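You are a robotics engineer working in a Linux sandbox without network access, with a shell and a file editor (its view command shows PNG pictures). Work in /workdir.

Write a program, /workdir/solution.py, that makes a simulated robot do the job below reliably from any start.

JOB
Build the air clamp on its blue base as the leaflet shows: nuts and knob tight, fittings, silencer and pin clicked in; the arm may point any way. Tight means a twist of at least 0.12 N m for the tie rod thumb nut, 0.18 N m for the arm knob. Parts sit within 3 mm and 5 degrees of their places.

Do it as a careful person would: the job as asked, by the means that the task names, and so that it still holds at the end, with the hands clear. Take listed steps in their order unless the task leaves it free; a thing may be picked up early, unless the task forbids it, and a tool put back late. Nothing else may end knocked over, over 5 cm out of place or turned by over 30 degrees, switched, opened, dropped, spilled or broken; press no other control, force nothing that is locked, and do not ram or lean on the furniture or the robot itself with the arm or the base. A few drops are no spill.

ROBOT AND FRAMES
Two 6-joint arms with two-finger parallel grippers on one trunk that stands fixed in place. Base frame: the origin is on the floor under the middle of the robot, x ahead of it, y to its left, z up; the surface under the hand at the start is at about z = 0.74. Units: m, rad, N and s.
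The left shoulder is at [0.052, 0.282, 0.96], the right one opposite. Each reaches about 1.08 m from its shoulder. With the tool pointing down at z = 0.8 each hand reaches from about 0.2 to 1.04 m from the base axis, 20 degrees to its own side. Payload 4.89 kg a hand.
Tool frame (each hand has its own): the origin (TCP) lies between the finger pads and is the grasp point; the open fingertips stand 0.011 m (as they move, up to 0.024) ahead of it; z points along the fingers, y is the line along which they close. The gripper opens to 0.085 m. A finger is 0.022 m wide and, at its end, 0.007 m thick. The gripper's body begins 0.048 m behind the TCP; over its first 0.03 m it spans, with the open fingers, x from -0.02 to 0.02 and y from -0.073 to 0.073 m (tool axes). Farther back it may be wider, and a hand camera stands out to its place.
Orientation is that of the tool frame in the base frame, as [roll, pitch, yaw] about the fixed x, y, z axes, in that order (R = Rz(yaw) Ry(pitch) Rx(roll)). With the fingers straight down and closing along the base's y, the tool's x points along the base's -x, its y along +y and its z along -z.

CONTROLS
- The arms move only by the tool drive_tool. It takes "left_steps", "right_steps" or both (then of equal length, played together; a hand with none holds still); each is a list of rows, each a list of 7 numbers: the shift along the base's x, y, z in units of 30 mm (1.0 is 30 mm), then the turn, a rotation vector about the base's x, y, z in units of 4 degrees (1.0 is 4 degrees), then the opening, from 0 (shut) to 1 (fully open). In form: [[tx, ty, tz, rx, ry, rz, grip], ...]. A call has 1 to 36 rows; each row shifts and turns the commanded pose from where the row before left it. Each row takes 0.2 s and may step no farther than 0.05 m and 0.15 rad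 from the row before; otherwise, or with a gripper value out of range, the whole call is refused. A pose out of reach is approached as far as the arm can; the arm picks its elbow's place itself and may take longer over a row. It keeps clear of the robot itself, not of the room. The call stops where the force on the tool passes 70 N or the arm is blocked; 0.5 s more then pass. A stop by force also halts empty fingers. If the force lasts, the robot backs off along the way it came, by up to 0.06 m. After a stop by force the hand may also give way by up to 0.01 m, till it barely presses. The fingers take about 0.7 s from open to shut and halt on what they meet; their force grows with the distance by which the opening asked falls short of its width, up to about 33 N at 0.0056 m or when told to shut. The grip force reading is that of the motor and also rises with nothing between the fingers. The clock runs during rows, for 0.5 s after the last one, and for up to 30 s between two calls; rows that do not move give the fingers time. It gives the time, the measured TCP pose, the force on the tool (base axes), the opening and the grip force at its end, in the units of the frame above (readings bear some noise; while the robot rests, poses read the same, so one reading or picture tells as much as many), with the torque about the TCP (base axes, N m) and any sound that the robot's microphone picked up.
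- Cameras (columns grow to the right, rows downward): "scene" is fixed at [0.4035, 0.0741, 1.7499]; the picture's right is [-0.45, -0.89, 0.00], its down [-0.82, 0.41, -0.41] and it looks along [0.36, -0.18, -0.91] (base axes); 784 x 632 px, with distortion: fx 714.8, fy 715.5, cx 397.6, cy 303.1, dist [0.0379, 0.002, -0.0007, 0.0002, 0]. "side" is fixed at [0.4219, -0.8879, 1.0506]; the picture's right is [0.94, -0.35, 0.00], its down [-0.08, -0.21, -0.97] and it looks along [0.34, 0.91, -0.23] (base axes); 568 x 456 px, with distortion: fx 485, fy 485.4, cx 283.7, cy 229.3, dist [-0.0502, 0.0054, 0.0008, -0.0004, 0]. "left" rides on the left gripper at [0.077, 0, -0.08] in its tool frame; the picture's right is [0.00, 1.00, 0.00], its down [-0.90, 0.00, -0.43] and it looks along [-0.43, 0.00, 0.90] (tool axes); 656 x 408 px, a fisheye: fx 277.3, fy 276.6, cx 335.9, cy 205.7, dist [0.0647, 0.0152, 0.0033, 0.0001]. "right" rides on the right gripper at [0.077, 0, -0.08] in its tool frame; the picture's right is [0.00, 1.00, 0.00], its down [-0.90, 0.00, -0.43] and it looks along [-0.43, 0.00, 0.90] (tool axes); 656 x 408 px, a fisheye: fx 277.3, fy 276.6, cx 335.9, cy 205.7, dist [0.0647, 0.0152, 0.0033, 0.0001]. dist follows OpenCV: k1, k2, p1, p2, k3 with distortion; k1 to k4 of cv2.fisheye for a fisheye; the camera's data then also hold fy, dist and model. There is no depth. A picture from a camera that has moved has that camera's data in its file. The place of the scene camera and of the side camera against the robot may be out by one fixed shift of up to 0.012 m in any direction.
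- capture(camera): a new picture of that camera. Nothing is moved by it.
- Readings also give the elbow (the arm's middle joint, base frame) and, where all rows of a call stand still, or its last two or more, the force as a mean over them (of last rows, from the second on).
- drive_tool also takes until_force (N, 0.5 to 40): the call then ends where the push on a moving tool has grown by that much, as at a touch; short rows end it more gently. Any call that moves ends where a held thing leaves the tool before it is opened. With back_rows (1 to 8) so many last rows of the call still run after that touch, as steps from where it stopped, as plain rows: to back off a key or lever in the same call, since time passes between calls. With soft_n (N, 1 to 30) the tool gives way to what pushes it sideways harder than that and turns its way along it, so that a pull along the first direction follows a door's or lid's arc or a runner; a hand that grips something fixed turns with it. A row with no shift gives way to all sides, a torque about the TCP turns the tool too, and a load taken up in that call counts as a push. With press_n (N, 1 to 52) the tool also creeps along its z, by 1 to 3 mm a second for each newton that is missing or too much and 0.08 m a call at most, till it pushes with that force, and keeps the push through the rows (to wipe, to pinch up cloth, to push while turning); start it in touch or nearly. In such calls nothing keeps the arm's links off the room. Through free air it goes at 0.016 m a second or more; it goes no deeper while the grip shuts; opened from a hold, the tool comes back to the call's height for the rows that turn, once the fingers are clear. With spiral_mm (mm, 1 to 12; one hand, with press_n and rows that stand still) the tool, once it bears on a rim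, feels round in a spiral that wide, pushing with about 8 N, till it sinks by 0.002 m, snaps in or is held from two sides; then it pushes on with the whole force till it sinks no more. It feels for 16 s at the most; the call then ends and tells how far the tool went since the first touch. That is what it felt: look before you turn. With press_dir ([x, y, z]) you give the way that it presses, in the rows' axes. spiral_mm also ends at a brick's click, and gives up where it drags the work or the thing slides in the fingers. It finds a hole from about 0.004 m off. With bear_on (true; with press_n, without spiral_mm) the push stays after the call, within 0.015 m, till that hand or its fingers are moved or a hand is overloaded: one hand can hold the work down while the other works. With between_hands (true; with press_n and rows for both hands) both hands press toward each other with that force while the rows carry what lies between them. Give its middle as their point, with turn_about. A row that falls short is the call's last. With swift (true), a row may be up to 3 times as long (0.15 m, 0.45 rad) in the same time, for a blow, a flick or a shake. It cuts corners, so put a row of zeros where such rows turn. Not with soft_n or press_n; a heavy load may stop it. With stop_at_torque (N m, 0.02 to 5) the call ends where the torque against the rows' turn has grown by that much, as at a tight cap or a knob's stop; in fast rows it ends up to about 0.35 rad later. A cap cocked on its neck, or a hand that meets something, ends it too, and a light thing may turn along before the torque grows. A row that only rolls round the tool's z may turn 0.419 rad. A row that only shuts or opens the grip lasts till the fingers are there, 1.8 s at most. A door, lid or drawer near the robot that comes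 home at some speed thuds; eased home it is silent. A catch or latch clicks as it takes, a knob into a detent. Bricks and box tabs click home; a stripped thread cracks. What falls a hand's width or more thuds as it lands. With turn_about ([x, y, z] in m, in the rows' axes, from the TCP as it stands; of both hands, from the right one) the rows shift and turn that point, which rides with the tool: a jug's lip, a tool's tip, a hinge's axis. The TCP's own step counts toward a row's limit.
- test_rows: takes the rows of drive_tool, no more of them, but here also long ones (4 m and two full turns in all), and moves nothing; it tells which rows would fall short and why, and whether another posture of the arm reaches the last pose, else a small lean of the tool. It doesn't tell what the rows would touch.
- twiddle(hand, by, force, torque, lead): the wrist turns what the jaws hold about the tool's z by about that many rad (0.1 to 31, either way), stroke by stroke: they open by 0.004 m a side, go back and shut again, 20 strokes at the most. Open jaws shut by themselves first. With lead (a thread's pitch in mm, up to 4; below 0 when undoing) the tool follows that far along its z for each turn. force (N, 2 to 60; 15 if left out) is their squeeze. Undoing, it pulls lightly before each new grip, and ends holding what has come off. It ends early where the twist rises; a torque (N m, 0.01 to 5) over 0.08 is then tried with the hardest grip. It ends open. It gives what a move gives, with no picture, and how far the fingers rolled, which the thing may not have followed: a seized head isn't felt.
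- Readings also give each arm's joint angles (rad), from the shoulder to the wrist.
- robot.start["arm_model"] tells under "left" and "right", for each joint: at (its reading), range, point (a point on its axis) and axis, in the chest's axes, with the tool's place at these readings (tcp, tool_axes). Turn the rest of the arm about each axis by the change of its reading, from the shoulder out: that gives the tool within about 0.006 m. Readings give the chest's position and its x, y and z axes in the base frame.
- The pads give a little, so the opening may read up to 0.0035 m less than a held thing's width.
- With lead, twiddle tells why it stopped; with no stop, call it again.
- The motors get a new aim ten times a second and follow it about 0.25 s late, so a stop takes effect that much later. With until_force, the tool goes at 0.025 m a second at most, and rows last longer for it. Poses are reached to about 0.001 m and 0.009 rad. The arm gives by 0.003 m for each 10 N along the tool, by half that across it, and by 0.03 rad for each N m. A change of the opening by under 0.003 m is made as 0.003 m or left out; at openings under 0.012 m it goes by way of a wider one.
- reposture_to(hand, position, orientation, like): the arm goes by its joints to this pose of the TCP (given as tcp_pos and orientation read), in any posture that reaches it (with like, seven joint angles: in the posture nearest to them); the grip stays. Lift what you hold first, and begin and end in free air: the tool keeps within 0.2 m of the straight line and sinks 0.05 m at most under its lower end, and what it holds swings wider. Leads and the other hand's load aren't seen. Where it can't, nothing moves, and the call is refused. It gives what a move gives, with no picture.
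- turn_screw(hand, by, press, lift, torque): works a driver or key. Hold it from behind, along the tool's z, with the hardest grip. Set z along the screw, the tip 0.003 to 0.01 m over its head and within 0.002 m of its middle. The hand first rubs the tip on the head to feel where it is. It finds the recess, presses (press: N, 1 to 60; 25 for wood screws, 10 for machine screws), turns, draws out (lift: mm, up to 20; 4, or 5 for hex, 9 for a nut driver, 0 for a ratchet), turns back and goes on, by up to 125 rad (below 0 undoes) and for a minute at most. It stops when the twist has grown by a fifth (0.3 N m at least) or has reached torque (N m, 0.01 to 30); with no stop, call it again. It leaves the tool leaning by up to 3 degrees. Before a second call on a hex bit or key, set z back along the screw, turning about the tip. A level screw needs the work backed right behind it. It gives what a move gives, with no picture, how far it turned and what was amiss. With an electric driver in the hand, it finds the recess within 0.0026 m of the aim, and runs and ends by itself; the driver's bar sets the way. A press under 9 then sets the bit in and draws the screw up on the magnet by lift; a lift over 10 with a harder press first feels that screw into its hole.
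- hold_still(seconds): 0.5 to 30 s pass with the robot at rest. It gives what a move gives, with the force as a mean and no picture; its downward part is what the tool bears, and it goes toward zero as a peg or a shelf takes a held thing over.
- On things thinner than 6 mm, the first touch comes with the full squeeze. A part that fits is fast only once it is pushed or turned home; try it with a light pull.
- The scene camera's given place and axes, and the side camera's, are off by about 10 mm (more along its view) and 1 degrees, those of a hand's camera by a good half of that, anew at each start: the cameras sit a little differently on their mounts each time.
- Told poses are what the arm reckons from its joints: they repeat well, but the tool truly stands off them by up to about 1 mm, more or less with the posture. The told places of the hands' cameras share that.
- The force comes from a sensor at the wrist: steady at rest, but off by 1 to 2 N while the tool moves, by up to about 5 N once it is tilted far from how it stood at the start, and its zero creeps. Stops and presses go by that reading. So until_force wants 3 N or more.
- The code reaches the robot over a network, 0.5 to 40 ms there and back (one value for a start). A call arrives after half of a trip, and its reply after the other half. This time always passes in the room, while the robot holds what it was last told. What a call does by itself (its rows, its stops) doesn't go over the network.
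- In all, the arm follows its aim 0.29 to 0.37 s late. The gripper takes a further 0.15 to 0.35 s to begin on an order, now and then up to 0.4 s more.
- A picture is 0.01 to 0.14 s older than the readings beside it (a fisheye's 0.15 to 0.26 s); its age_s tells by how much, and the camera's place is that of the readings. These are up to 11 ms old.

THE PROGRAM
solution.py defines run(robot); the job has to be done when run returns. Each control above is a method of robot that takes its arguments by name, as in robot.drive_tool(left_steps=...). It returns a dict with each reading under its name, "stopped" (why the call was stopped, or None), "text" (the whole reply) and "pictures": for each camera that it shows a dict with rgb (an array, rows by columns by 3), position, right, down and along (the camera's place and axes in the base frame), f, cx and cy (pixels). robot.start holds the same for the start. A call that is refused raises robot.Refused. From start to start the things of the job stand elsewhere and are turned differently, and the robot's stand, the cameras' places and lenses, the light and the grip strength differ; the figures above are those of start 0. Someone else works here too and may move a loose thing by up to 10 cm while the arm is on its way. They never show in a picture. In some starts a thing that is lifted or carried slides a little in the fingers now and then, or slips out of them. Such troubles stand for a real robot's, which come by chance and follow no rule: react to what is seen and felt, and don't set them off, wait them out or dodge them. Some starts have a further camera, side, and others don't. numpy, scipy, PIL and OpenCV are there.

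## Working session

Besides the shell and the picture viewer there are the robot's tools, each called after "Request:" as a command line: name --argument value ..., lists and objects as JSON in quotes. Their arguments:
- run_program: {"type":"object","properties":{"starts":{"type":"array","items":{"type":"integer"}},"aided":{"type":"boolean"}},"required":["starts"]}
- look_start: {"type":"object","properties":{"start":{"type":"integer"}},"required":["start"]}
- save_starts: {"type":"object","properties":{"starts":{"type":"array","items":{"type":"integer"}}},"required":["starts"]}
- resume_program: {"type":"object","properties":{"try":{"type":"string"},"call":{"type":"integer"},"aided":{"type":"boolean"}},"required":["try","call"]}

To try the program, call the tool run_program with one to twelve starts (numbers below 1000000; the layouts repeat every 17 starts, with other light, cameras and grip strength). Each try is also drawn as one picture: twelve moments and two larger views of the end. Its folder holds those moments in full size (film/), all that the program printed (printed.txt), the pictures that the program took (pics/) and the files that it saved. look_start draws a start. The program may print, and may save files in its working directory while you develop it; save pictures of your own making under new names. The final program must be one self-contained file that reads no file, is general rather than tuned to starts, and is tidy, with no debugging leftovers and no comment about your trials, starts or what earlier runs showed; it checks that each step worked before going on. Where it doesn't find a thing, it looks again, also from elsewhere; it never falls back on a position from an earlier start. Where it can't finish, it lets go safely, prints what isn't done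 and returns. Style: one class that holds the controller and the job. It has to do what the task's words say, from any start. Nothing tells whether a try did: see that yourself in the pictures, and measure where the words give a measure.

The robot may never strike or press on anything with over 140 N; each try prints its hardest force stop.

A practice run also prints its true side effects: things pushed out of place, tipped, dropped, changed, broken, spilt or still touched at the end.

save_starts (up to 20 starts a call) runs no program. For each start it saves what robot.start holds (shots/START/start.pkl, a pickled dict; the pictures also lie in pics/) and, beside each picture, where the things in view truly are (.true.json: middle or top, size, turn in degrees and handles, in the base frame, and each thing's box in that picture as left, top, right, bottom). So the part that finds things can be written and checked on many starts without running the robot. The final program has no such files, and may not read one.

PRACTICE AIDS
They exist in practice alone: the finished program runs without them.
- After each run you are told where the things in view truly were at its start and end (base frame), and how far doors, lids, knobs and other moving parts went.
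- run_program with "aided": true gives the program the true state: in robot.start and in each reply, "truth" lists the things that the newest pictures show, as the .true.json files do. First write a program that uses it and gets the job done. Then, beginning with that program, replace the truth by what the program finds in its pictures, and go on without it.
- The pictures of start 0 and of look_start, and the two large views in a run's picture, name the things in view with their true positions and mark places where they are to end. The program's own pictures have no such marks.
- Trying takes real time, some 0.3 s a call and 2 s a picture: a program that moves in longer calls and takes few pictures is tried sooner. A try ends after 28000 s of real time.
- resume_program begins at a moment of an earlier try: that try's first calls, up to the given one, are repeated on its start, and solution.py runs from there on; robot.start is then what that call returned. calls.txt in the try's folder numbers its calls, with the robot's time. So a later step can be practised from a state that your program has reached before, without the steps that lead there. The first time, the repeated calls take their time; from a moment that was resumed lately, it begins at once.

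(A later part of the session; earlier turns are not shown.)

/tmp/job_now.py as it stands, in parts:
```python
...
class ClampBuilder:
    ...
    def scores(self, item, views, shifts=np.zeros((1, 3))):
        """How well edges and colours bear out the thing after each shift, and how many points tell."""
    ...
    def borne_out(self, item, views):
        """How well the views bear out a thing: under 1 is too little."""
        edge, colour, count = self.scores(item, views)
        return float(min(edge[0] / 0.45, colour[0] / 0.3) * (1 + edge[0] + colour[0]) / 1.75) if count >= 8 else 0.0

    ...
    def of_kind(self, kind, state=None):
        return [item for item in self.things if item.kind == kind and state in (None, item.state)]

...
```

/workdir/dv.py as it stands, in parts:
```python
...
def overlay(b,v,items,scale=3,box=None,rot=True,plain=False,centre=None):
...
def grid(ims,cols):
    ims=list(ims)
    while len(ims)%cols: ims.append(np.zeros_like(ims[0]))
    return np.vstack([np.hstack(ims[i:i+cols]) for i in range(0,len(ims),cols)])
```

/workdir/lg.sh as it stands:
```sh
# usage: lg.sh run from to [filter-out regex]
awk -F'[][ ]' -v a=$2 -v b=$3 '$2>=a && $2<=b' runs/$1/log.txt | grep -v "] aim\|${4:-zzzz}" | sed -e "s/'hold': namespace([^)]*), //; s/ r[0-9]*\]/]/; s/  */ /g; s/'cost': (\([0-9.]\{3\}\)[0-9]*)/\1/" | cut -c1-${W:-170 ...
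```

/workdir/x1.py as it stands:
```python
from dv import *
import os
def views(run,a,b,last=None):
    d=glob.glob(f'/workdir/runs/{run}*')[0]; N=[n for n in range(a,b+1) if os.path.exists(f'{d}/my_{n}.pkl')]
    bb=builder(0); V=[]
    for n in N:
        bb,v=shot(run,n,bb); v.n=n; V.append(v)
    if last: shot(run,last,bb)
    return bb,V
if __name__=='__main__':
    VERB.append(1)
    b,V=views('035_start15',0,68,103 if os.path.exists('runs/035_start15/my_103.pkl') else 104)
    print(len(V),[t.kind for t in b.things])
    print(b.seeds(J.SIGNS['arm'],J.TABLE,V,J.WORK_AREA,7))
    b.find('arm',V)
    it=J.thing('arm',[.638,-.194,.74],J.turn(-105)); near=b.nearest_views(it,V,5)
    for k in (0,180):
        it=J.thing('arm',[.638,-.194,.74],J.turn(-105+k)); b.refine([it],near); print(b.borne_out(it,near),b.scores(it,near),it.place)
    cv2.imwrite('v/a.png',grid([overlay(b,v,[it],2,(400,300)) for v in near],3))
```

Request:
run_program --starts '[42,43,44,45,46,47,48,49,50,51,52,53]' --aided true

```text
start 42: the program ran to its end; ended at 1995 s after 878 calls; force stops 0; side effects: none; picture: runs/040_start42/film.png
truly, at the start (base frame, m): cylinder gasket middle [0.818, 0.342, 0.755], turned -92.0 degrees; cylinder gasket middle [0.903, 0.345, 0.755], turned -90.0 degrees; buffer ring middle [0.754, 0.306, 0.744], turned -149.0 degrees; buffer ring middle [0.681, 0.334, 0.744], turned 150.0 degrees; cylinder barrel middle [0.933, 0.192, 0.765], turned 26.0 degrees; piston rod middle [0.721, 0.485, 0.8], turned 15.0 degrees; piston ring middle [0.797, 0.493, 0.744], turned 37.0 degrees; cylinder head middle [0.781, 0.185, 0.749], turned -165.0 degrees; rod bush middle [0.857, -0.348, 0.752], turned -58.0 degrees; rod wiper middle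 [0.798, -0.156, 0.744], turned 39.0 degrees; clamp arm middle [0.678, 0.182, 0.747], turned -63.0 degrees; tie rod thumb nut middle [0.874, -0.289, 0.751], turned -89.0 degrees; tie rod thumb nut middle [0.942, -0.068, 0.751], turned -91.0 degrees; tie rod thumb nut middle [0.978, -0.285, 0.751], turned -165.0 degrees; tie rod thumb nut middle [0.767, -0.217, 0.751], turned -17.0 degrees; arm knob middle [0.762, -0.436, 0.749], turned -136.0 degrees
truly, at the end (base frame, m): cylinder gasket middle [0.864, 0.04, 0.767], turned 90.0 degrees; cylinder gasket middle [0.864, 0.04, 0.82], turned -90.0 degrees; buffer ring middle [0.864, 0.04, 0.77], turned 138.0 degrees; buffer ring middle [0.865, 0.04, 0.8], turned -85.0 degrees; cylinder barrel middle [0.864, 0.04, 0.794], turned -90.0 degrees; piston rod middle [0.865, 0.04, 0.834], turned -18.0 degrees; piston ring middle [0.865, 0.04, 0.792], turned -123.0 degrees; cylinder head middle [0.865, 0.039, 0.831], turned 90.0 degrees; rod bush middle [0.865, 0.039, 0.836], turned -35.0 degrees; rod wiper middle [0.865, 0.039, 0.852], turned 55.0 degrees; clamp arm middle [0.859, 0.011, 0.875], turned -102.0 degrees; tie rod thumb nut middle [0.845, 0.004, 0.851], turned -79.0 degrees; tie rod thumb nut middle [0.845, 0.076, 0.851], turned -138.0 degrees; tie rod thumb nut middle [0.883, 0.004, 0.851], turned -116.0 degrees; tie rod thumb nut middle [0.883, 0.076, 0.851], turned 36.0 degrees; arm knob middle [0.865, 0.039, 0.891], turned 138.0 degrees
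2 103 TROUBLE the barrel is not where it was
3 136 TROUBLE the piston rod slipped out of the fingers
4 169 TROUBLE the piston ring slipped out of the fingers
5 213 TROUBLE the buffer ring slipped out of the fingers
8 279 TROUBLE the bush slipped out of the fingers
8 295 TROUBLE the bush slipped out of the fingers
11 407 TROUBLE the nut slipped out of the fingers
14 594 TROUBLE the arm slipped out of the fingers
15 634 TROUBLE the knob slipped out of the fingers
16 730 TROUBLE the silencer slipped out of the fingers
18 813 TROUBLE the fitting is not in its hole
The air clamp is built.
calls 878 real 3012 cpu 233

start 43: the program ran to its end; ended at 576 s after 253 calls; force stops 0; side effects: none; picture: runs/040_start43/film.png
truly, at the start (base frame, m): cylinder gasket middle [0.814, 0.348, 0.755], turned -89.0 degrees; cylinder gasket middle [0.894, 0.344, 0.755], turned -84.0 degrees; buffer ring middle [0.782, 0.272, 0.744], turned -90.0 degrees; buffer ring middle [0.75, 0.453, 0.744], turned 58.0 degrees; cylinder barrel middle [0.696, 0.166, 0.765], turned -82.0 degrees; piston rod middle [0.644, 0.058, 0.8], turned -75.0 degrees; piston ring middle [0.702, 0.292, 0.744], turned 142.0 degrees; cylinder head middle [0.913, 0.191, 0.749], turned 134.0 degrees; rod bush middle [0.868, -0.264, 0.752], turned 121.0 degrees; rod wiper middle [0.797, -0.309, 0.744], turned 99.0 degrees; clamp arm middle [0.661, -0.089, 0.747], turned -63.0 degrees; tie rod thumb nut middle [0.824, 0.213, 0.751], turned -168.0 degrees; tie rod thumb nut middle [1.054, -0.184, 0.751], turned -3.0 degrees; tie rod thumb nut middle [0.824, -0.159, 0.751], turned 105.0 degrees; tie rod thumb nut middle [1.05, -0.227, 0.751], turned 68.0 degrees; arm knob middle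 [0.701, 0.011, 0.749], turned 166.0 degrees
truly, at the end (base frame, m): cylinder gasket middle [0.841, 0.133, 0.741], turned -179.0 degrees; cylinder gasket middle [0.864, 0.04, 0.767], turned -90.0 degrees; buffer ring middle [0.864, 0.04, 0.8], turned -100.0 degrees; buffer ring middle [0.864, 0.039, 0.77], turned -26.0 degrees; cylinder barrel middle [0.863, 0.04, 0.794], turned -90.0 degrees; piston rod middle [0.863, 0.04, 0.834], turned -72.0 degrees; piston ring middle [0.864, 0.04, 0.792], turned 133.0 degrees; cylinder head middle [0.67, 0.125, 0.749], turned 90.0 degrees; rod bush middle [0.868, -0.264, 0.752], turned 121.0 degrees; rod wiper middle [0.797, -0.309, 0.744], turned 99.0 degrees; clamp arm middle [0.661, -0.089, 0.747], turned -63.0 degrees; tie rod thumb nut middle [0.795, 0.225, 0.751], turned -168.0 degrees; tie rod thumb nut middle [1.054, -0.184, 0.751], turned -3.0 degrees; tie rod thumb nut middle [0.824, -0.159, 0.751], turned 105.0 degrees; tie rod thumb nut middle [1.05, -0.227, 0.751], turned 68.0 degrees; arm knob middle [0.701, 0.011, 0.749], turned 166.0 degrees
1 92 TROUBLE the gasket slipped out of the fingers
6 180 TROUBLE the fingers missed the gasket
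6 210 TROUBLE no gasket can be taken
6 218 TROUBLE no gasket can be taken
6 226 TROUBLE no gasket can be taken
6 234 TROUBLE no gasket can be taken
6 242 TROUBLE no gasket can be taken
6 250 TROUBLE no gasket can be taken
Stopped, as no gasket can be taken. Not done: gasket, head, bush, wiper, nut, nut, nut, nut, arm, knob, silencer, fitting, fitting, pin
calls 253 real 773 cpu 86

start 44: the program ran to its end; ended at 2564 s after 1087 calls; force stops 0; side effects: none; picture: runs/040_start44/film.png
truly, at the start (base frame, m): cylinder gasket middle [0.815, 0.295, 0.755], turned -90.0 degrees; cylinder gasket middle [0.907, 0.292, 0.755], turned -87.0 degrees; buffer ring middle [0.649, 0.344, 0.744], turned -34.0 degrees; buffer ring middle [0.715, 0.332, 0.744], turned -72.0 degrees; cylinder barrel middle [0.853, 0.117, 0.765], turned 21.0 degrees; piston rod middle [0.694, 0.269, 0.8], turned -162.0 degrees; piston ring middle [0.738, 0.017, 0.744], turned -116.0 degrees; cylinder head middle [0.742, 0.443, 0.749], turned -11.0 degrees; rod bush middle [0.872, -0.143, 0.752], turned -33.0 degrees; rod wiper middle [0.679, 0.038, 0.744], turned -83.0 degrees; clamp arm middle [0.657, -0.105, 0.747], turned 148.0 degrees; tie rod thumb nut middle [0.956, -0.348, 0.751], turned -172.0 degrees; tie rod thumb nut middle [0.975, -0.077, 0.751], turned -32.0 degrees; tie rod thumb nut middle [0.655, -0.269, 0.751], turned 155.0 degrees; tie rod thumb nut middle [0.92, -0.233, 0.751], turned -156.0 degrees; arm knob middle [0.814, -0.209, 0.749], turned 163.0 degrees
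truly, at the end (base frame, m): cylinder gasket middle [0.865, -0.011, 0.82], turned -90.0 degrees; cylinder gasket middle [0.864, -0.01, 0.767], turned -91.0 degrees; buffer ring middle [0.864, -0.011, 0.77], turned -120.0 degrees; buffer ring middle [0.864, -0.011, 0.8], turned -95.0 degrees; cylinder barrel middle [0.864, -0.011, 0.794], turned -90.0 degrees; piston rod middle [0.864, -0.011, 0.834], turned -179.0 degrees; piston ring middle [0.864, -0.011, 0.792], turned -112.0 degrees; cylinder head middle [0.864, -0.011, 0.831], turned -90.0 degrees; rod bush middle [0.864, -0.01, 0.836], turned -11.0 degrees; rod wiper middle [0.864, -0.01, 0.852], turned -92.0 degrees; clamp arm middle [0.861, 0.018, 0.875], turned 97.0 degrees; tie rod thumb nut middle [0.845, 0.026, 0.851], turned 154.0 degrees; tie rod thumb nut middle [0.883, 0.026, 0.851], turned -19.0 degrees; tie rod thumb nut middle [0.845, -0.046, 0.851], turned 173.0 degrees; tie rod thumb nut middle [0.883, -0.046, 0.851], turned 156.0 degrees; arm knob middle [0.864, -0.01, 0.891], turned 58.0 degrees
5 149 TROUBLE the buffer ring slipped out of the fingers
12 368 TROUBLE the nut slipped out of the fingers
13 470 TROUBLE the nut slipped out of the fingers
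13 490 TROUBLE the nut is upside down
16 686 TROUBLE the silencer slipped out of the fingers
17 739 TROUBLE the fitting slipped out of the fingers
18 893 TROUBLE the fitting slipped out of the fingers
19 1049 TROUBLE the pin slipped out of the fingers
The air clamp is built.
calls 1087 real 3690 cpu 400

start 45: the program ran to its end; ended at 1717 s after 770 calls; force stops 0; side effects: none; picture: runs/040_start45/film.png
truly, at the start (base frame, m): cylinder gasket middle [0.815, 0.245, 0.755], turned -90.0 degrees; cylinder gasket middle [0.904, 0.241, 0.755], turned -91.0 degrees; buffer ring middle [0.89, 0.064, 0.744], turned -128.0 degrees; buffer ring middle [0.767, 0.336, 0.744], turned 175.0 degrees; cylinder barrel middle [0.771, 0.115, 0.765], turned -1.0 degrees; piston rod middle [0.984, 0.097, 0.8], turned -35.0 degrees; piston ring middle [0.689, -0.011, 0.744], turned 52.0 degrees; cylinder head middle [0.665, -0.102, 0.749], turned 145.0 degrees; rod bush middle [0.952, -0.234, 0.752], turned 26.0 degrees; rod wiper middle [0.741, 0.058, 0.744], turned 2.0 degrees; clamp arm middle [0.725, 0.219, 0.747], turned 105.0 degrees; tie rod thumb nut middle [0.898, -0.323, 0.751], turned -20.0 degrees; tie rod thumb nut middle [0.627, -0.379, 0.751], turned 51.0 degrees; tie rod thumb nut middle [0.803, -0.48, 0.751], turned -46.0 degrees; tie rod thumb nut middle [0.677, -0.298, 0.751], turned 42.0 degrees; arm knob middle [0.848, -0.207, 0.749], turned 88.0 degrees
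truly, at the end (base frame, m): cylinder gasket middle [0.864, -0.06, 0.767], turned -90.0 degrees; cylinder gasket middle [0.864, -0.061, 0.82], turned -90.0 degrees; buffer ring middle [0.864, -0.061, 0.8], turned 155.0 degrees; buffer ring middle [0.864, -0.061, 0.77], turned -150.0 degrees; cylinder barrel middle [0.864, -0.061, 0.794], turned 90.0 degrees; piston rod middle [0.864, -0.061, 0.834], turned -88.0 degrees; piston ring middle [0.864, -0.061, 0.792], turned -11.0 degrees; cylinder head middle [0.864, -0.061, 0.831], turned 89.0 degrees; rod bush middle [0.864, -0.06, 0.836], turned 33.0 degrees; rod wiper middle [0.864, -0.06, 0.852], turned 19.0 degrees; clamp arm middle [0.86, -0.032, 0.875], turned 98.0 degrees; tie rod thumb nut middle [0.883, -0.025, 0.851], turned -10.0 degrees; tie rod thumb nut middle [0.845, -0.024, 0.851], turned 16.0 degrees; tie rod thumb nut middle [0.845, -0.096, 0.851], turned -2.0 degrees; tie rod thumb nut middle [0.883, -0.097, 0.851], turned -10.0 degrees; arm knob middle [0.864, -0.06, 0.891], turned -31.0 degrees
7 216 TROUBLE the head slipped out of the fingers
9 275 TROUBLE the wiper slipped out of the fingers
16 640 TROUBLE the silencer slipped out of the fingers
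The air clamp is built.
calls 770 real 2786 cpu 140

start 46: the program ran to its end; ended at 1480 s after 680 calls; force stops 0; side effects: ac gasket1 on the floor; picture: runs/040_start46/film.png
truly, at the start (base frame, m): cylinder gasket middle [0.819, 0.196, 0.755], turned -92.0 degrees; cylinder gasket middle [0.906, 0.196, 0.755], turned -90.0 degrees; buffer ring middle [0.856, -0.262, 0.744], turned -110.0 degrees; buffer ring middle [0.655, -0.129, 0.744], turned -124.0 degrees; cylinder barrel middle [0.948, 0.061, 0.765], turned 14.0 degrees; piston rod middle [0.664, 0.05, 0.8], turned -68.0 degrees; piston ring middle [0.778, 0.329, 0.744], turned -19.0 degrees; cylinder head middle [0.824, 0.051, 0.749], turned 72.0 degrees; rod bush middle [0.63, -0.183, 0.752], turned 81.0 degrees; rod wiper middle [0.818, -0.402, 0.744], turned -121.0 degrees; clamp arm middle [0.708, -0.212, 0.747], turned -23.0 degrees; tie rod thumb nut middle [0.73, -0.095, 0.751], turned -100.0 degrees; tie rod thumb nut middle [0.727, 0.076, 0.751], turned -3.0 degrees; tie rod thumb nut middle [0.89, -0.381, 0.751], turned -68.0 degrees; tie rod thumb nut middle [0.952, -0.148, 0.751], turned -102.0 degrees; arm knob middle [0.643, -0.338, 0.749], turned 156.0 degrees
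truly, at the end (base frame, m): cylinder gasket middle [0.864, -0.11, 0.767], turned -90.0 degrees; cylinder gasket middle [0.606, -0.103, 0.001], turned -143.0 degrees; buffer ring middle [0.856, -0.262, 0.744], turned -110.0 degrees; buffer ring middle [0.864, -0.11, 0.77], turned -64.0 degrees; cylinder barrel middle [0.879, 0.194, 0.777], turned 2.0 degrees; piston rod middle [0.664, 0.05, 0.8], turned -68.0 degrees; piston ring middle [0.778, 0.329, 0.744], turned -19.0 degrees; cylinder head middle [0.824, 0.051, 0.749], turned 72.0 degrees; rod bush middle [0.63, -0.183, 0.752], turned 81.0 degrees; rod wiper middle [0.818, -0.402, 0.744], turned -121.0 degrees; clamp arm middle [0.708, -0.212, 0.747], turned -23.0 degrees; tie rod thumb nut middle [0.73, -0.095, 0.751], turned -100.0 degrees; tie rod thumb nut middle [0.727, 0.076, 0.751], turned -3.0 degrees; tie rod thumb nut middle [0.89, -0.381, 0.751], turned -68.0 degrees; tie rod thumb nut middle [0.952, -0.148, 0.751], turned -102.0 degrees; arm knob middle [0.643, -0.338, 0.749], turned 156.0 degrees
2 111 TROUBLE the barrel slipped out of the fingers
2 193 TROUBLE the barrel was not found
2 287 TROUBLE the fingers met something over the barrel
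2 369 TROUBLE the barrel was not found
2 525 TROUBLE the gasket was not found
2 601 TROUBLE the gasket was not found
2 677 TROUBLE the gasket was not found
Stopped, as the gasket was not found. Not done: barrel, piston rod, piston ring, buffer ring, gasket, head, bush, wiper, nut, nut, nut, nut, arm, knob, silencer, fitting, fitting, pin
calls 680 real 1511 cpu 178

start 47: the program ran to its end; ended at 1834 s after 814 calls; force stops 0; side effects: none; picture: runs/040_start47/film.png
truly, at the start (base frame, m): cylinder gasket middle [0.825, 0.345, 0.755], turned -89.0 degrees; cylinder gasket middle [0.903, 0.344, 0.755], turned -98.0 degrees; buffer ring middle [0.971, 0.082, 0.744], turned -105.0 degrees; buffer ring middle [0.808, 0.47, 0.744], turned -161.0 degrees; cylinder barrel middle [0.897, 0.193, 0.765], turned 167.0 degrees; piston rod middle [0.801, -0.143, 0.8], turned -130.0 degrees; piston ring middle [0.758, 0.223, 0.744], turned 112.0 degrees; cylinder head middle [0.656, 0.317, 0.749], turned 46.0 degrees; rod bush middle [0.659, -0.278, 0.752], turned -54.0 degrees; rod wiper middle [0.851, -0.277, 0.744], turned -27.0 degrees; clamp arm middle [0.651, 0.0, 0.747], turned -10.0 degrees; tie rod thumb nut middle [0.95, 0.131, 0.751], turned -173.0 degrees; tie rod thumb nut middle [0.67, -0.19, 0.751], turned -2.0 degrees; tie rod thumb nut middle [0.909, -0.066, 0.751], turned 161.0 degrees; tie rod thumb nut middle [0.898, -0.183, 0.751], turned 115.0 degrees; arm knob middle [0.864, -0.119, 0.749], turned -63.0 degrees
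truly, at the end (base frame, m): cylinder gasket middle [0.864, 0.041, 0.82], turned -89.0 degrees; cylinder gasket middle [0.864, 0.04, 0.767], turned 90.0 degrees; buffer ring middle [0.864, 0.041, 0.8], turned -84.0 degrees; buffer ring middle [0.864, 0.041, 0.77], turned 98.0 degrees; cylinder barrel middle [0.864, 0.041, 0.794], turned 91.0 degrees; piston rod middle [0.864, 0.04, 0.834], turned -107.0 degrees; piston ring middle [0.864, 0.041, 0.792], turned 104.0 degrees; cylinder head middle [0.865, 0.04, 0.831], turned -90.0 degrees; rod bush middle [0.864, 0.04, 0.836], turned -13.0 degrees; rod wiper middle [0.864, 0.04, 0.852], turned 44.0 degrees; clamp arm middle [0.859, 0.011, 0.875], turned -101.0 degrees; tie rod thumb nut middle [0.883, 0.005, 0.851], turned 142.0 degrees; tie rod thumb nut middle [0.845, 0.005, 0.851], turned -5.0 degrees; tie rod thumb nut middle [0.845, 0.077, 0.851], turned 80.0 degrees; tie rod thumb nut middle [0.883, 0.077, 0.851], turned 65.0 degrees; arm knob middle [0.864, 0.039, 0.891], turned -173.0 degrees
0 79 TROUBLE the buffer ring slipped out of the fingers
11 311 TROUBLE the nut slipped out of the fingers
19 708 TROUBLE the pin slipped out of the fingers
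19 754 TROUBLE the pin is not where it was
The air clamp is built.
calls 814 real 3005 cpu 159

start 48: the program ran to its end; ended at 1995 s after 901 calls; force stops 0; side effects: none; picture: runs/040_start48/film.png
truly, at the start (base frame, m): cylinder gasket middle [0.817, 0.24, 0.755], turned -93.0 degrees; cylinder gasket middle [0.903, 0.245, 0.755], turned -90.0 degrees; buffer ring middle [0.722, -0.064, 0.744], turned 167.0 degrees; buffer ring middle [0.929, 0.134, 0.744], turned 60.0 degrees; cylinder barrel middle [0.965, -0.072, 0.765], turned 94.0 degrees; piston rod middle [0.669, 0.063, 0.8], turned -124.0 degrees; piston ring middle [0.717, 0.235, 0.744], turned -3.0 degrees; cylinder head middle [0.825, 0.086, 0.749], turned 88.0 degrees; rod bush middle [0.755, -0.115, 0.752], turned -85.0 degrees; rod wiper middle [0.837, -0.167, 0.744], turned -43.0 degrees; clamp arm middle [0.667, -0.37, 0.747], turned -37.0 degrees; tie rod thumb nut middle [0.727, 0.031, 0.751], turned -119.0 degrees; tie rod thumb nut middle [0.754, -0.019, 0.751], turned 81.0 degrees; tie rod thumb nut middle [0.815, -0.344, 0.751], turned -78.0 degrees; tie rod thumb nut middle [0.664, -0.23, 0.751], turned -56.0 degrees; arm knob middle [0.78, -0.265, 0.749], turned 48.0 degrees
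truly, at the end (base frame, m): cylinder gasket middle [0.863, -0.06, 0.82], turned -90.0 degrees; cylinder gasket middle [0.864, -0.061, 0.767], turned -90.0 degrees; buffer ring middle [0.864, -0.061, 0.77], turned -131.0 degrees; buffer ring middle [0.864, -0.061, 0.8], turned -34.0 degrees; cylinder barrel middle [0.864, -0.061, 0.794], turned 90.0 degrees; piston rod middle [0.864, -0.061, 0.834], turned -180.0 degrees; piston ring middle [0.864, -0.061, 0.792], turned -79.0 degrees; cylinder head middle [0.864, -0.061, 0.831], turned 90.0 degrees; rod bush middle [0.864, -0.061, 0.836], turned -101.0 degrees; rod wiper middle [0.864, -0.06, 0.852], turned -67.0 degrees; clamp arm middle [0.861, -0.032, 0.875], turned 96.0 degrees; tie rod thumb nut middle [0.883, -0.096, 0.851], turned 164.0 degrees; tie rod thumb nut middle [0.845, -0.024, 0.851], turned 17.0 degrees; tie rod thumb nut middle [0.845, -0.096, 0.851], turned -61.0 degrees; tie rod thumb nut middle [0.883, -0.024, 0.851], turned -45.0 degrees; arm knob middle [0.864, -0.06, 0.891], turned -68.0 degrees
4 144 TROUBLE the piston ring slipped out of the fingers
5 178 TROUBLE the buffer ring slipped out of the fingers
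6 217 TROUBLE the gasket slipped out of the fingers
6 245 TROUBLE the gasket slipped out of the fingers
6 280 TROUBLE the gasket slipped out of the fingers
8 347 TROUBLE the bush slipped out of the fingers
9 385 TROUBLE the wiper slipped out of the fingers
19 811 TROUBLE the pin slipped out of the fingers
19 840 TROUBLE the pin is not where it was
The air clamp is built.
calls 901 real 3101 cpu 188

start 49: the program ran to its end; ended at 1846 s after 758 calls; force stops 0; side effects: none; picture: runs/040_start49/film.png
truly, at the start (base frame, m): cylinder gasket middle [0.81, 0.35, 0.755], turned -88.0 degrees; cylinder gasket middle [0.9, 0.347, 0.755], turned -95.0 degrees; buffer ring middle [0.935, 0.277, 0.744], turned -116.0 degrees; buffer ring middle [0.71, 0.355, 0.744], turned 111.0 degrees; cylinder barrel middle [0.855, 0.193, 0.765], turned 170.0 degrees; piston rod middle [0.97, 0.214, 0.8], turned 14.0 degrees; piston ring middle [0.737, 0.285, 0.744], turned -86.0 degrees; cylinder head middle [0.683, 0.134, 0.749], turned 90.0 degrees; rod bush middle [0.802, -0.11, 0.752], turned -155.0 degrees; rod wiper middle [0.879, -0.176, 0.744], turned -29.0 degrees; clamp arm middle [0.638, -0.194, 0.747], turned -105.0 degrees; tie rod thumb nut middle [0.823, -0.157, 0.751], turned 162.0 degrees; tie rod thumb nut middle [0.966, -0.158, 0.751], turned 27.0 degrees; tie rod thumb nut middle [0.949, -0.002, 0.751], turned 165.0 degrees; tie rod thumb nut middle [0.871, -0.324, 0.751], turned 31.0 degrees; arm knob middle [0.984, -0.05, 0.749], turned -82.0 degrees
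truly, at the end (base frame, m): cylinder gasket middle [0.863, 0.04, 0.82], turned -89.0 degrees; cylinder gasket middle [0.862, 0.04, 0.767], turned 91.0 degrees; buffer ring middle [0.863, 0.04, 0.8], turned 177.0 degrees; buffer ring middle [0.863, 0.041, 0.77], turned 27.0 degrees; cylinder barrel middle [0.862, 0.04, 0.794], turned 91.0 degrees; piston rod middle [0.863, 0.04, 0.834], turned -17.0 degrees; piston ring middle [0.863, 0.04, 0.792], turned -156.0 degrees; cylinder head middle [0.863, 0.041, 0.831], turned 91.0 degrees; rod bush middle [0.863, 0.041, 0.836], turned -145.0 degrees; rod wiper middle [0.863, 0.04, 0.852], turned -65.0 degrees; clamp arm middle [0.857, 0.012, 0.875], turned -101.0 degrees; tie rod thumb nut middle [0.882, 0.005, 0.851], turned -158.0 degrees; tie rod thumb nut middle [0.881, 0.077, 0.851], turned 37.0 degrees; tie rod thumb nut middle [0.843, 0.076, 0.851], turned 43.0 degrees; tie rod thumb nut middle [0.844, 0.004, 0.851], turned 42.0 degrees; arm knob middle [0.863, 0.04, 0.891], turned 167.0 degrees
17 598 TROUBLE the fitting slipped out of the fingers
The air clamp is built.
calls 758 real 3104 cpu 180

start 50: the program ran to its end; ended at 2779 s after 1150 calls; force stops 0; side effects: ac fitting1 on the floor; picture: runs/040_start50/film.png
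truly, at the start (base frame, m): cylinder gasket middle [0.815, 0.201, 0.755], turned -89.0 degrees; cylinder gasket middle [0.903, 0.195, 0.755], turned -90.0 degrees; buffer ring middle [0.625, 0.072, 0.744], turned -47.0 degrees; buffer ring middle [0.773, 0.11, 0.744], turned -84.0 degrees; cylinder barrel middle [0.727, 0.006, 0.765], turned 91.0 degrees; piston rod middle [0.639, -0.03, 0.8], turned 77.0 degrees; piston ring middle [0.755, 0.281, 0.744], turned -92.0 degrees; cylinder head middle [0.866, 0.057, 0.749], turned -120.0 degrees; rod bush middle [0.986, -0.048, 0.752], turned -53.0 degrees; rod wiper middle [0.72, -0.237, 0.744], turned 101.0 degrees; clamp arm middle [0.66, -0.298, 0.747], turned -67.0 degrees; tie rod thumb nut middle [0.808, -0.28, 0.751], turned 47.0 degrees; tie rod thumb nut middle [0.863, -0.308, 0.751], turned 141.0 degrees; tie rod thumb nut middle [0.719, -0.545, 0.751], turned 62.0 degrees; tie rod thumb nut middle [0.882, -0.469, 0.751], turned 102.0 degrees; arm knob middle [0.738, -0.173, 0.749], turned 52.0 degrees
truly, at the end (base frame, m): cylinder gasket middle [0.864, -0.11, 0.767], turned -90.0 degrees; cylinder gasket middle [0.863, -0.11, 0.82], turned -90.0 degrees; buffer ring middle [0.864, -0.11, 0.77], turned -15.0 degrees; buffer ring middle [0.864, -0.11, 0.8], turned -157.0 degrees; cylinder barrel middle [0.864, -0.109, 0.794], turned 90.0 degrees; piston rod middle [0.864, -0.11, 0.834], turned 2.0 degrees; piston ring middle [0.864, -0.11, 0.792], turned 175.0 degrees; cylinder head middle [0.864, -0.11, 0.831], turned -90.0 degrees; rod bush middle [0.864, -0.11, 0.836], turned -31.0 degrees; rod wiper middle [0.864, -0.11, 0.852], turned 111.0 degrees; clamp arm middle [0.86, -0.081, 0.875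], turned 98.0 degrees; tie rod thumb nut middle [0.845, -0.146, 0.851], turned 64.0 degrees; tie rod thumb nut middle [0.883, -0.146, 0.851], turned 95.0 degrees; tie rod thumb nut middle [0.844, -0.074, 0.851], turned 21.0 degrees; tie rod thumb nut middle [0.882, -0.074, 0.851], turned 99.0 degrees; arm knob middle [0.864, -0.109, 0.891], turned -155.0 degrees
12 357 TROUBLE the nut slipped out of the fingers
15 510 TROUBLE the knob slipped out of the fingers
16 617 TROUBLE the silencer slipped out of the fingers
17 668 TROUBLE the fitting slipped out of the fingers
17 744 TROUBLE the fitting was not found
17 821 TROUBLE the fitting was not found
17 904 TROUBLE the fitting was not found
17 981 TROUBLE the fitting was not found
17 1064 TROUBLE the fitting was not found
17 1147 TROUBLE the fitting was not found
Stopped, as the fitting was not found. Not done: fitting, fitting, pin
calls 1150 real 3767 cpu 499

start 51: the program ran to its end; ended at 1862 s after 833 calls; force stops 0; side effects: none; picture: runs/040_start51/film.png
truly, at the start (base frame, m): cylinder gasket middle [0.825, 0.246, 0.755], turned -92.0 degrees; cylinder gasket middle [0.903, 0.245, 0.755], turned -90.0 degrees; buffer ring middle [0.736, 0.09, 0.744], turned -37.0 degrees; buffer ring middle [0.63, 0.153, 0.744], turned 147.0 degrees; cylinder barrel middle [0.958, 0.075, 0.765], turned 2.0 degrees; piston rod middle [0.707, 0.226, 0.8], turned -149.0 degrees; piston ring middle [0.706, 0.35, 0.744], turned -165.0 degrees; cylinder head middle [0.853, 0.108, 0.749], turned -98.0 degrees; rod bush middle [0.664, -0.24, 0.752], turned 20.0 degrees; rod wiper middle [0.987, -0.031, 0.744], turned -34.0 degrees; clamp arm middle [0.797, -0.212, 0.747], turned -179.0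 degrees; tie rod thumb nut middle [0.931, -0.275, 0.751], turned 171.0 degrees; tie rod thumb nut middle [0.63, -0.3, 0.751], turned 36.0 degrees; tie rod thumb nut middle [0.886, -0.211, 0.751], turned 114.0 degrees; tie rod thumb nut middle [0.663, -0.033, 0.751], turned 170.0 degrees; arm knob middle [0.804, -0.464, 0.749], turned 21.0 degrees
truly, at the end (base frame, m): cylinder gasket middle [0.864, -0.06, 0.82], turned -90.0 degrees; cylinder gasket middle [0.864, -0.06, 0.767], turned -91.0 degrees; buffer ring middle [0.864, -0.061, 0.77], turned 3.0 degrees; buffer ring middle [0.864, -0.061, 0.8], turned 172.0 degrees; cylinder barrel middle [0.864, -0.061, 0.794], turned -90.0 degrees; piston rod middle [0.864, -0.061, 0.834], turned -178.0 degrees; piston ring middle [0.864, -0.061, 0.792], turned 164.0 degrees; cylinder head middle [0.864, -0.061, 0.831], turned -90.0 degrees; rod bush middle [0.864, -0.06, 0.836], turned 34.0 degrees; rod wiper middle [0.864, -0.06, 0.852], turned -80.0 degrees; clamp arm middle [0.86, -0.031, 0.875], turned 98.0 degrees; tie rod thumb nut middle [0.845, -0.096, 0.851], turned -171.0 degrees; tie rod thumb nut middle [0.883, -0.096, 0.851], turned -12.0 degrees; tie rod thumb nut middle [0.883, -0.024, 0.851], turned 126.0 degrees; tie rod thumb nut middle [0.845, -0.024, 0.851], turned 121.0 degrees; arm knob middle [0.864, -0.06, 0.891], turned -75.0 degrees
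5 155 TROUBLE the buffer ring slipped out of the fingers
13 435 TROUBLE the nut slipped out of the fingers
14 512 TROUBLE the arm slipped out of the fingers
16 629 TROUBLE the silencer slipped out of the fingers
17 716 TROUBLE the fitting slipped out of the fingers
19 788 TROUBLE the pin is not where it was
The air clamp is built.
calls 833 real 2830 cpu 200

start 52: the program ran to its end; ended at 1947 s after 883 calls; force stops 0; side effects: none; picture: runs/040_start52/film.png
truly, at the start (base frame, m): cylinder gasket middle [0.815, 0.345, 0.755], turned -90.0 degrees; cylinder gasket middle [0.903, 0.345, 0.755], turned -90.0 degrees; buffer ring middle [0.744, 0.342, 0.744], turned 173.0 degrees; buffer ring middle [0.642, 0.315, 0.744], turned 91.0 degrees; cylinder barrel middle [0.972, 0.146, 0.765], turned -90.0 degrees; piston rod middle [0.71, 0.235, 0.8], turned 62.0 degrees; piston ring middle [0.96, 0.258, 0.744], turned 150.0 degrees; cylinder head middle [0.822, 0.222, 0.749], turned 53.0 degrees; rod bush middle [0.93, -0.118, 0.752], turned 53.0 degrees; rod wiper middle [0.798, -0.091, 0.744], turned 89.0 degrees; clamp arm middle [0.682, 0.107, 0.747], turned 24.0 degrees; tie rod thumb nut middle [0.748, -0.063, 0.751], turned 18.0 degrees; tie rod thumb nut middle [0.668, -0.357, 0.751], turned -120.0 degrees; tie rod thumb nut middle [0.912, -0.199, 0.751], turned -14.0 degrees; tie rod thumb nut middle [0.707, -0.057, 0.751], turned 63.0 degrees; arm knob middle [0.655, -0.07, 0.749], turned -26.0 degrees
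truly, at the end (base frame, m): cylinder gasket middle [0.864, 0.041, 0.767], turned 92.0 degrees; cylinder gasket middle [0.865, 0.04, 0.82], turned -89.0 degrees; buffer ring middle [0.864, 0.041, 0.8], turned 98.0 degrees; buffer ring middle [0.865, 0.04, 0.77], turned 45.0 degrees; cylinder barrel middle [0.864, 0.04, 0.794], turned -89.0 degrees; piston rod middle [0.864, 0.04, 0.834], turned -19.0 degrees; piston ring middle [0.864, 0.04, 0.792], turned 75.0 degrees; cylinder head middle [0.865, 0.04, 0.831], turned -89.0 degrees; rod bush middle [0.864, 0.04, 0.836], turned 78.0 degrees; rod wiper middle [0.864, 0.04, 0.852], turned -21.0 degrees; clamp arm middle [0.858, 0.011, 0.875], turned -103.0 degrees; tie rod thumb nut middle [0.884, 0.005, 0.851], turned 1.0 degrees; tie rod thumb nut middle [0.882, 0.077, 0.851], turned -83.0 degrees; tie rod thumb nut middle [0.844, 0.076, 0.851], turned 64.0 degrees; tie rod thumb nut middle [0.846, 0.004, 0.851], turned 110.0 degrees; arm knob middle [0.864, 0.04, 0.891], turned -139.0 degrees
0 111 TROUBLE the buffer ring slipped out of the fingers
1 145 TROUBLE the gasket slipped out of the fingers
3 196 TROUBLE the piston rod slipped out of the fingers
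9 322 TROUBLE the wiper slipped out of the fingers
12 485 TROUBLE the nut slipped out of the fingers
12 504 TROUBLE the nut slipped out of the fingers
13 597 TROUBLE the nut is upside down
The air clamp is built.
calls 883 real 2889 cpu 163

start 53: the program ran to its end; ended at 1441 s after 611 calls; force stops 0; side effects: none; picture: runs/040_start53/film.png
truly, at the start (base frame, m): cylinder gasket middle [0.813, 0.197, 0.755], turned -97.0 degrees; cylinder gasket middle [0.906, 0.19, 0.755], turned -94.0 degrees; buffer ring middle [0.715, 0.246, 0.744], turned 103.0 degrees; buffer ring middle [0.736, 0.159, 0.744], turned 39.0 degrees; cylinder barrel middle [1.034, 0.213, 0.765], turned 141.0 degrees; piston rod middle [0.831, -0.005, 0.8], turned 101.0 degrees; piston ring middle [0.686, 0.022, 0.744], turned 178.0 degrees; cylinder head middle [0.65, 0.104, 0.749], turned -174.0 degrees; rod bush middle [0.691, -0.164, 0.752], turned 17.0 degrees; rod wiper middle [0.913, -0.246, 0.744], turned -149.0 degrees; clamp arm middle [0.752, -0.236, 0.747], turned -36.0 degrees; tie rod thumb nut middle [0.836, 0.111, 0.751], turned -7.0 degrees; tie rod thumb nut middle [0.657, -0.205, 0.751], turned -96.0 degrees; tie rod thumb nut middle [0.641, -0.477, 0.751], turned -160.0 degrees; tie rod thumb nut middle [0.907, -0.415, 0.751], turned -85.0 degrees; arm knob middle [0.643, -0.304, 0.749], turned 163.0 degrees
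truly, at the end (base frame, m): cylinder gasket middle [0.864, -0.111, 0.767], turned -90.0 degrees; cylinder gasket middle [0.906, 0.19, 0.755], turned -94.0 degrees; buffer ring middle [0.715, 0.246, 0.744], turned 103.0 degrees; buffer ring middle [0.864, -0.111, 0.77], turned 85.0 degrees; cylinder barrel middle [0.864, -0.11, 0.794], turned 90.0 degrees; piston rod middle [0.864, -0.111, 0.834], turned 101.0 degrees; piston ring middle [0.865, -0.111, 0.792], turned 159.0 degrees; cylinder head middle [0.65, 0.104, 0.749], turned -174.0 degrees; rod bush middle [0.691, -0.164, 0.752], turned 17.0 degrees; rod wiper middle [0.913, -0.246, 0.744], turned -149.0 degrees; clamp arm middle [0.752, -0.236, 0.747], turned -36.0 degrees; tie rod thumb nut middle [0.836, 0.111, 0.751], turned -7.0 degrees; tie rod thumb nut middle [0.657, -0.205, 0.751], turned -96.0 degrees; tie rod thumb nut middle [0.641, -0.477, 0.751], turned -160.0 degrees; tie rod thumb nut middle [0.907, -0.415, 0.751], turned -85.0 degrees; arm knob middle [0.643, -0.304, 0.749], turned 163.0 degrees
2 115 TROUBLE the barrel slipped out of the fingers
2 134 TROUBLE the barrel slipped out of the fingers
4 199 TROUBLE the piston ring is not in its seat
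4 204 TROUBLE the piston ring is not where it was
4 280 TROUBLE the piston ring was not found
4 362 TROUBLE the piston ring was not found
4 444 TROUBLE the piston ring was not found
4 526 TROUBLE the piston ring was not found
4 608 TROUBLE the piston ring was not found
Stopped, as the piston ring was not found. Not done: piston ring, buffer ring, gasket, head, bush, wiper, nut, nut, nut, nut, arm, knob, silencer, fitting, fitting, pin
calls 611 real 1520 cpu 251
```

```bash
cd /workdir; for s in 42 43 44 45 46 47 48 49 50 51 52 53; do echo -n "$s forced $(grep -c 'FORCED DROP' runs/040_start$s/log.txt) slips $(grep -c 'TROUBLE.*slipped' runs/040_start$s/log.txt) snaps $(grep -c 'CALL.*snap' runs/040_start$s/log.txt); "; done; echo; W=220 ./lg.sh 040_start53 180 215 "route"; echo; W=220 ./lg.sh 040_start43 80 112 "route\|truth-est\|slide";  W=220 ./lg.sh 040_start43 165 212 "route\|truth-est\|slide"
```

```text
42 forced 7 slips 9 snaps 4; 43 forced 0 slips 1 snaps 0; 44 forced 7 slips 7 snaps 4; 45 forced 3 slips 3 snaps 4; 46 forced 1 slips 1 snaps 0; 47 forced 3 slips 3 snaps 4; 48 forced 6 slips 8 snaps 4; 49 forced 1 slips 1 snaps 4; 50 forced 4 slips 4 snaps 1; 51 forced 5 slips 5 snaps 4; 52 forced 5 slips 6 snaps 4; 53 forced 2 slips 2 snaps 0; 
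[181 414s] confirm piston ring 2.71 [ 0.178 0.269 -0. ] -0.00
[184 420s] gripped piston ring 35.10 35.80
[185 420s] truth-est (([-0.212, 0.29 , 0. ]), 177.0, 0)
[185 420s] slide piston ring 0.08 1.50
[188 426s] truth-est (([ 0.179, 0.193, -0.309]), 162.0, 0)
[188 426s] slide piston ring -0.40 1.53
[190 431s] touch piston ring [ 0.46 -0.033 46.898] [0.5, 0.2, -0.1] 46.99
[193 434s] follow barrel 1 [ 0.062 0.079 -0. ] -0.08 1.73
[193 434s] truth-est (([ 1.035, -0.118, 0. ]), 159.0, 0)
[193 434s] seated piston ring 32.00 1.20
[199 446s] truth-est (([ 1.035, -0.118, 0. ]), 159.0, 0)
[199 446s] seated piston ring 32.00 0.82
[199 446s] TROUBLE the piston ring is not in its seat
[201 449s] plan piston ring [ 0.864 -0.111 0.82 ] 3.61 right take [ 0.864 -0.116 0.846 89.925 34. ] put [ 0.86 -0.115 0.814 44.925 34. ] 31.45 aside 0.00
[203 453s] confirm piston ring 0.17 [ 0.071 -3.596 0. ] -0.07
[204 453s] LOST piston ring [ 0.864 -0.111 0.82 ] [([0.865, -0.111, 0.792], 159.0, 0)]
[204 453s] TROUBLE the piston ring is not where it was
[212 472s] fallen piston ring []

[82 191s] follow base 1 [ 0.235 -0.035 -0. ] 0.02 2.84
[82 191s] === STEP 1 gasket MB 341
[82 191s] plan gasket [0.813 0.348 0.754] 0.84 left take [ 0.813 0.348 0.769 90.702 0. ] put [ 0.864 0.04 0.781 -89.969 0. ] 4.01 aside 0.00
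[85 201s] confirm gasket 3.02 [-0.005 0.14 -0. ] 0.63
[88 207s] gripped gasket 54.00 54.00
[91 215s] CALL drive_tool stopped in row 26 (left hand): the held thing left the tool; the commanded pose is now the measured one thud
[92 215s] LOST gasket [0.84 0.192 0.869] [([0.839, 0.155, 0.751], -179.0, 15), ([0.894, 0.344, 0.755], -84.0, 0)]
[92 215s] TROUBLE the gasket slipped out of the fingers
[100 230s] confirm head 2.86 [-0.019 0.141 -0. ] 43.63
[100 230s] confirm nut 2.01 [ 0.219 -0.047 -0. ] 0.00
[100 230s] fallen gasket [((2.57), ([839., 156., 750.]), 15)]
[100 230s] plan gasket [0.894 0.345 0.754] 0.98 left take [ 0.894 0.346 0.769 -84.225 3. ] put [ 0.864 0.041 0.781 -89.969 3. ] 3.92 aside 0.00
[102 239s] confirm gasket 3.05 [ 0.218 0.064 -0. ] 5.87
[105 245s] gripped gasket 54.00 54.00
[111 258s] touch gasket [ 0.634 -0.207 5.496] [-0.1, -0.3, 3.4] 3.92
[165 375s] gripped buffer ring 28.10 27.80
[171 386s] touch buffer ring [-0.011 0.749 39.601] [-0.2, -0.6, 0.9] 39.39
[174 389s] follow barrel 1 [-0.72 0.449 -0. ] -0.07 1.91
[174 389s] seated buffer ring -2.00 2.94
[174 389s] === STEP 6 gasket MB 341
[174 389s] plan gasket [0.839 0.156 0.749] 13.34 left take [ 0.834 0.156 0.767 1.533 38. ] put None 0 aside 0.00
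[176 394s] confirm gasket 2.83 [ 0.011 0.132 -0. ] -88.50
[179 399s] gripped gasket 6.50 54.00
[180 399s] LOST gasket [0.839 0.156 0.749] [([0.841, 0.133, 0.742], -179.0, 0), ([0.864, 0.04, 0.767], -90.0, 0)]
[180 399s] TROUBLE the fingers missed the gasket
[188 416s] confirm head 2.95 [ 0.025 0.037 -0. ] 43.63
[188 416s] confirm nut 2.26 [-0.021 -0.049 0. ] 0.00
[188 416s] fallen gasket [((2.84), ([841., 134., 741.]), 0)]
[188 416s] plan head [0.913 0.192 0.74 ] 0.07 left take [ 0.913 0.192 0.762 -46.365 0. ] put None 0 aside 0.00
[190 428s] confirm head 2.75 [ 0.518 0.008 -0. ] 43.54
[193 434s] gripped head 54.00 54.00
[195 435s] set down head [ 0.67 0.125 0.762 -89.969 0. ] [0. 0. 1.] 0
[199 445s] plan nut [0.824 0.214 0.74 ] 0.00 left take [0.824 0.214 0.775 0.001 0. ] put None 0 aside 0.00
[201 452s] confirm nut 1.85 [ 0.178 0.289 -0. ] 0.00
[204 457s] gripped nut 15.60 15.70
[206 459s] set down nut [0.795 0.225 0.775 0.031 0. ] [0. 0. 1.] 0
[210 466s] TROUBLE no gasket can be taken
```

```bash
cd /workdir; W=240 ./lg.sh 040_start46 100 300 "route\|truth-est\|slide\|confirm" | head -24; echo; W=240 ./lg.sh 040_start50 655 680 "route\|truth-est\|slide" | head; cat > z11.py <<'E'
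from dv import *
import x1
b,V=x1.views('040_start53',193,199); it=b.of_kind('piston ring')[0]; seat=b.base.place+[0,0,.048]; ims=[]
for r in (-2,0,2,10,20,32):
    it.place=seat+[0,0,r/1000]; print(r,round(b.borne_out(it,V[:1]),2),round(b.borne_out(it,V),2),[np.round(np.r_[b.scores(it,[v])[0],b.scores(it,[v])[1],b.scores(it,[v])[2]],2).tolist() for v in V])
for r,p in ((0,1),(0,0),(32,0)):
    it.place=seat+[0,0,r/1000]; ims+=[overlay(b,v,[it],3,(300,300),plain=p,centre=seat+[0,0,.03]) for v in V]
cv2.imwrite('v/a.png',grid(ims,4))
E
python z11.py
```

```text
[100 230s] follow base 1 [-0.189 0.663 -0. ] 0.10 2.29
[100 230s] seated gasket -1.00 3.19
[100 230s] === STEP 2 barrel MB 338
[100 230s] plan barrel [0.948 0.062 0.74 ] 2.68 right take [ 0.94 0.06 0.787 13.815 26. ] put [ 0.864 -0.118 0.816 89.983 26. ] 13.34 aside 0.00
[105 241s] gripped barrel 53.90 54.00
[107 242s] FORCED DROP barrel 9 25
[109 246s] CALL drive_tool thud
[110 248s] CALL drive_tool thud
[111 248s] LOST barrel [0.936 0.038 0.879] [([0.879, 0.194, 0.777], 2.0, 105)]
[111 248s] TROUBLE the barrel slipped out of the fingers
[119 264s] fallen barrel [((0.85), ([878., 191., 780.]), 2)]
[126 292s] fallen barrel []
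[159 353s] fallen barrel []
[193 427s] fallen barrel []
[193 427s] TROUBLE the barrel was not found
[201 458s] fallen barrel [((0.86), ([878., 191., 779.]), 2)]
[208 485s] fallen barrel [((0.65), ([879., 191., 782.]), 3), ((0.4), ([879., 210., 765.]), 0)]
[241 547s] fallen barrel []
[275 620s] fallen barrel []
[281 647s] follow base 3 [-0.15 0.228 -0. ] 0.01 2.60
[281 647s] plan barrel [0.879 0.19 0.757] 3.19 left take [ 0.871 0.191 0.804 1.775 30. ] put [ 0.864 -0.102 0.816 -90.017 30. ] 14.40 aside 0.00
[287 661s] LOST barrel [0.877 0.187 0.757] [([0.879, 0.194, 0.777], 2.0, 105)]
[287 661s] TROUBLE the fingers met something over the barrel
[296 676s] LOST gasket [0.906 0.196 0.754] [([0.864, -0.11, 0.767], -90.0, 0), ([0.606, -0.103, 0.001], -143.0, 0)]

[657 1442s] follow head 1 [ 0.835 -0.107 0. ] 0.02 2.85
[657 1442s] === STEP 17 fitting MB 337
[657 1442s] plan fitting [ 0.724 -0.4 0.761] 1.76 right take [ 0.72 -0.399 0.799 -15. 14. ] put [ 0.809 -0.076 0.796 -0.036 14. ] 0 aside 0.00
[659 1449s] confirm fitting 1.63 [-1.385 0.672 0. ] 0.00
[662 1454s] gripped fitting 14.70 15.00
[664 1456s] FORCED DROP fitting 3 23
[667 1460s] CALL drive_tool thud, thud
[668 1460s] LOST fitting [ 0.728 -0.387 0.826] []
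[668 1460s] TROUBLE the fitting slipped out of the fingers
[676 1476s] confirm fitting 1.27 [-0.043 -0.038 -0. ] 0.00
-2 1.83 1.3 [[0.65, 0.58, 12.0], [0.65, 0.6, 15.0], [0.45, 0.63, 12.0], [0.2, 0.49, 12.0]]
0 2.01 1.82 [[0.69, 0.62, 13.0], [0.77, 0.61, 16.0], [0.75, 0.63, 12.0], [0.32, 0.49, 12.0]]
2 1.87 1.7 [[0.65, 0.63, 13.0], [0.76, 0.63, 17.0], [0.8, 0.65, 14.0], [0.2, 0.47, 14.0]]
10 0.8 1.05 [[0.33, 0.57, 18.0], [0.51, 0.58, 26.0], [0.25, 0.59, 20.0], [0.54, 0.45, 20.0]]
20 1.51 1.58 [[0.56, 0.55, 33.0], [0.66, 0.55, 40.0], [0.4, 0.55, 34.0], [0.72, 0.44, 34.0]]
32 0.73 0.82 [[0.31, 0.5, 54.0], [0.38, 0.54, 52.0], [0.4, 0.52, 54.0], [0.3, 0.42, 54.0]]
```

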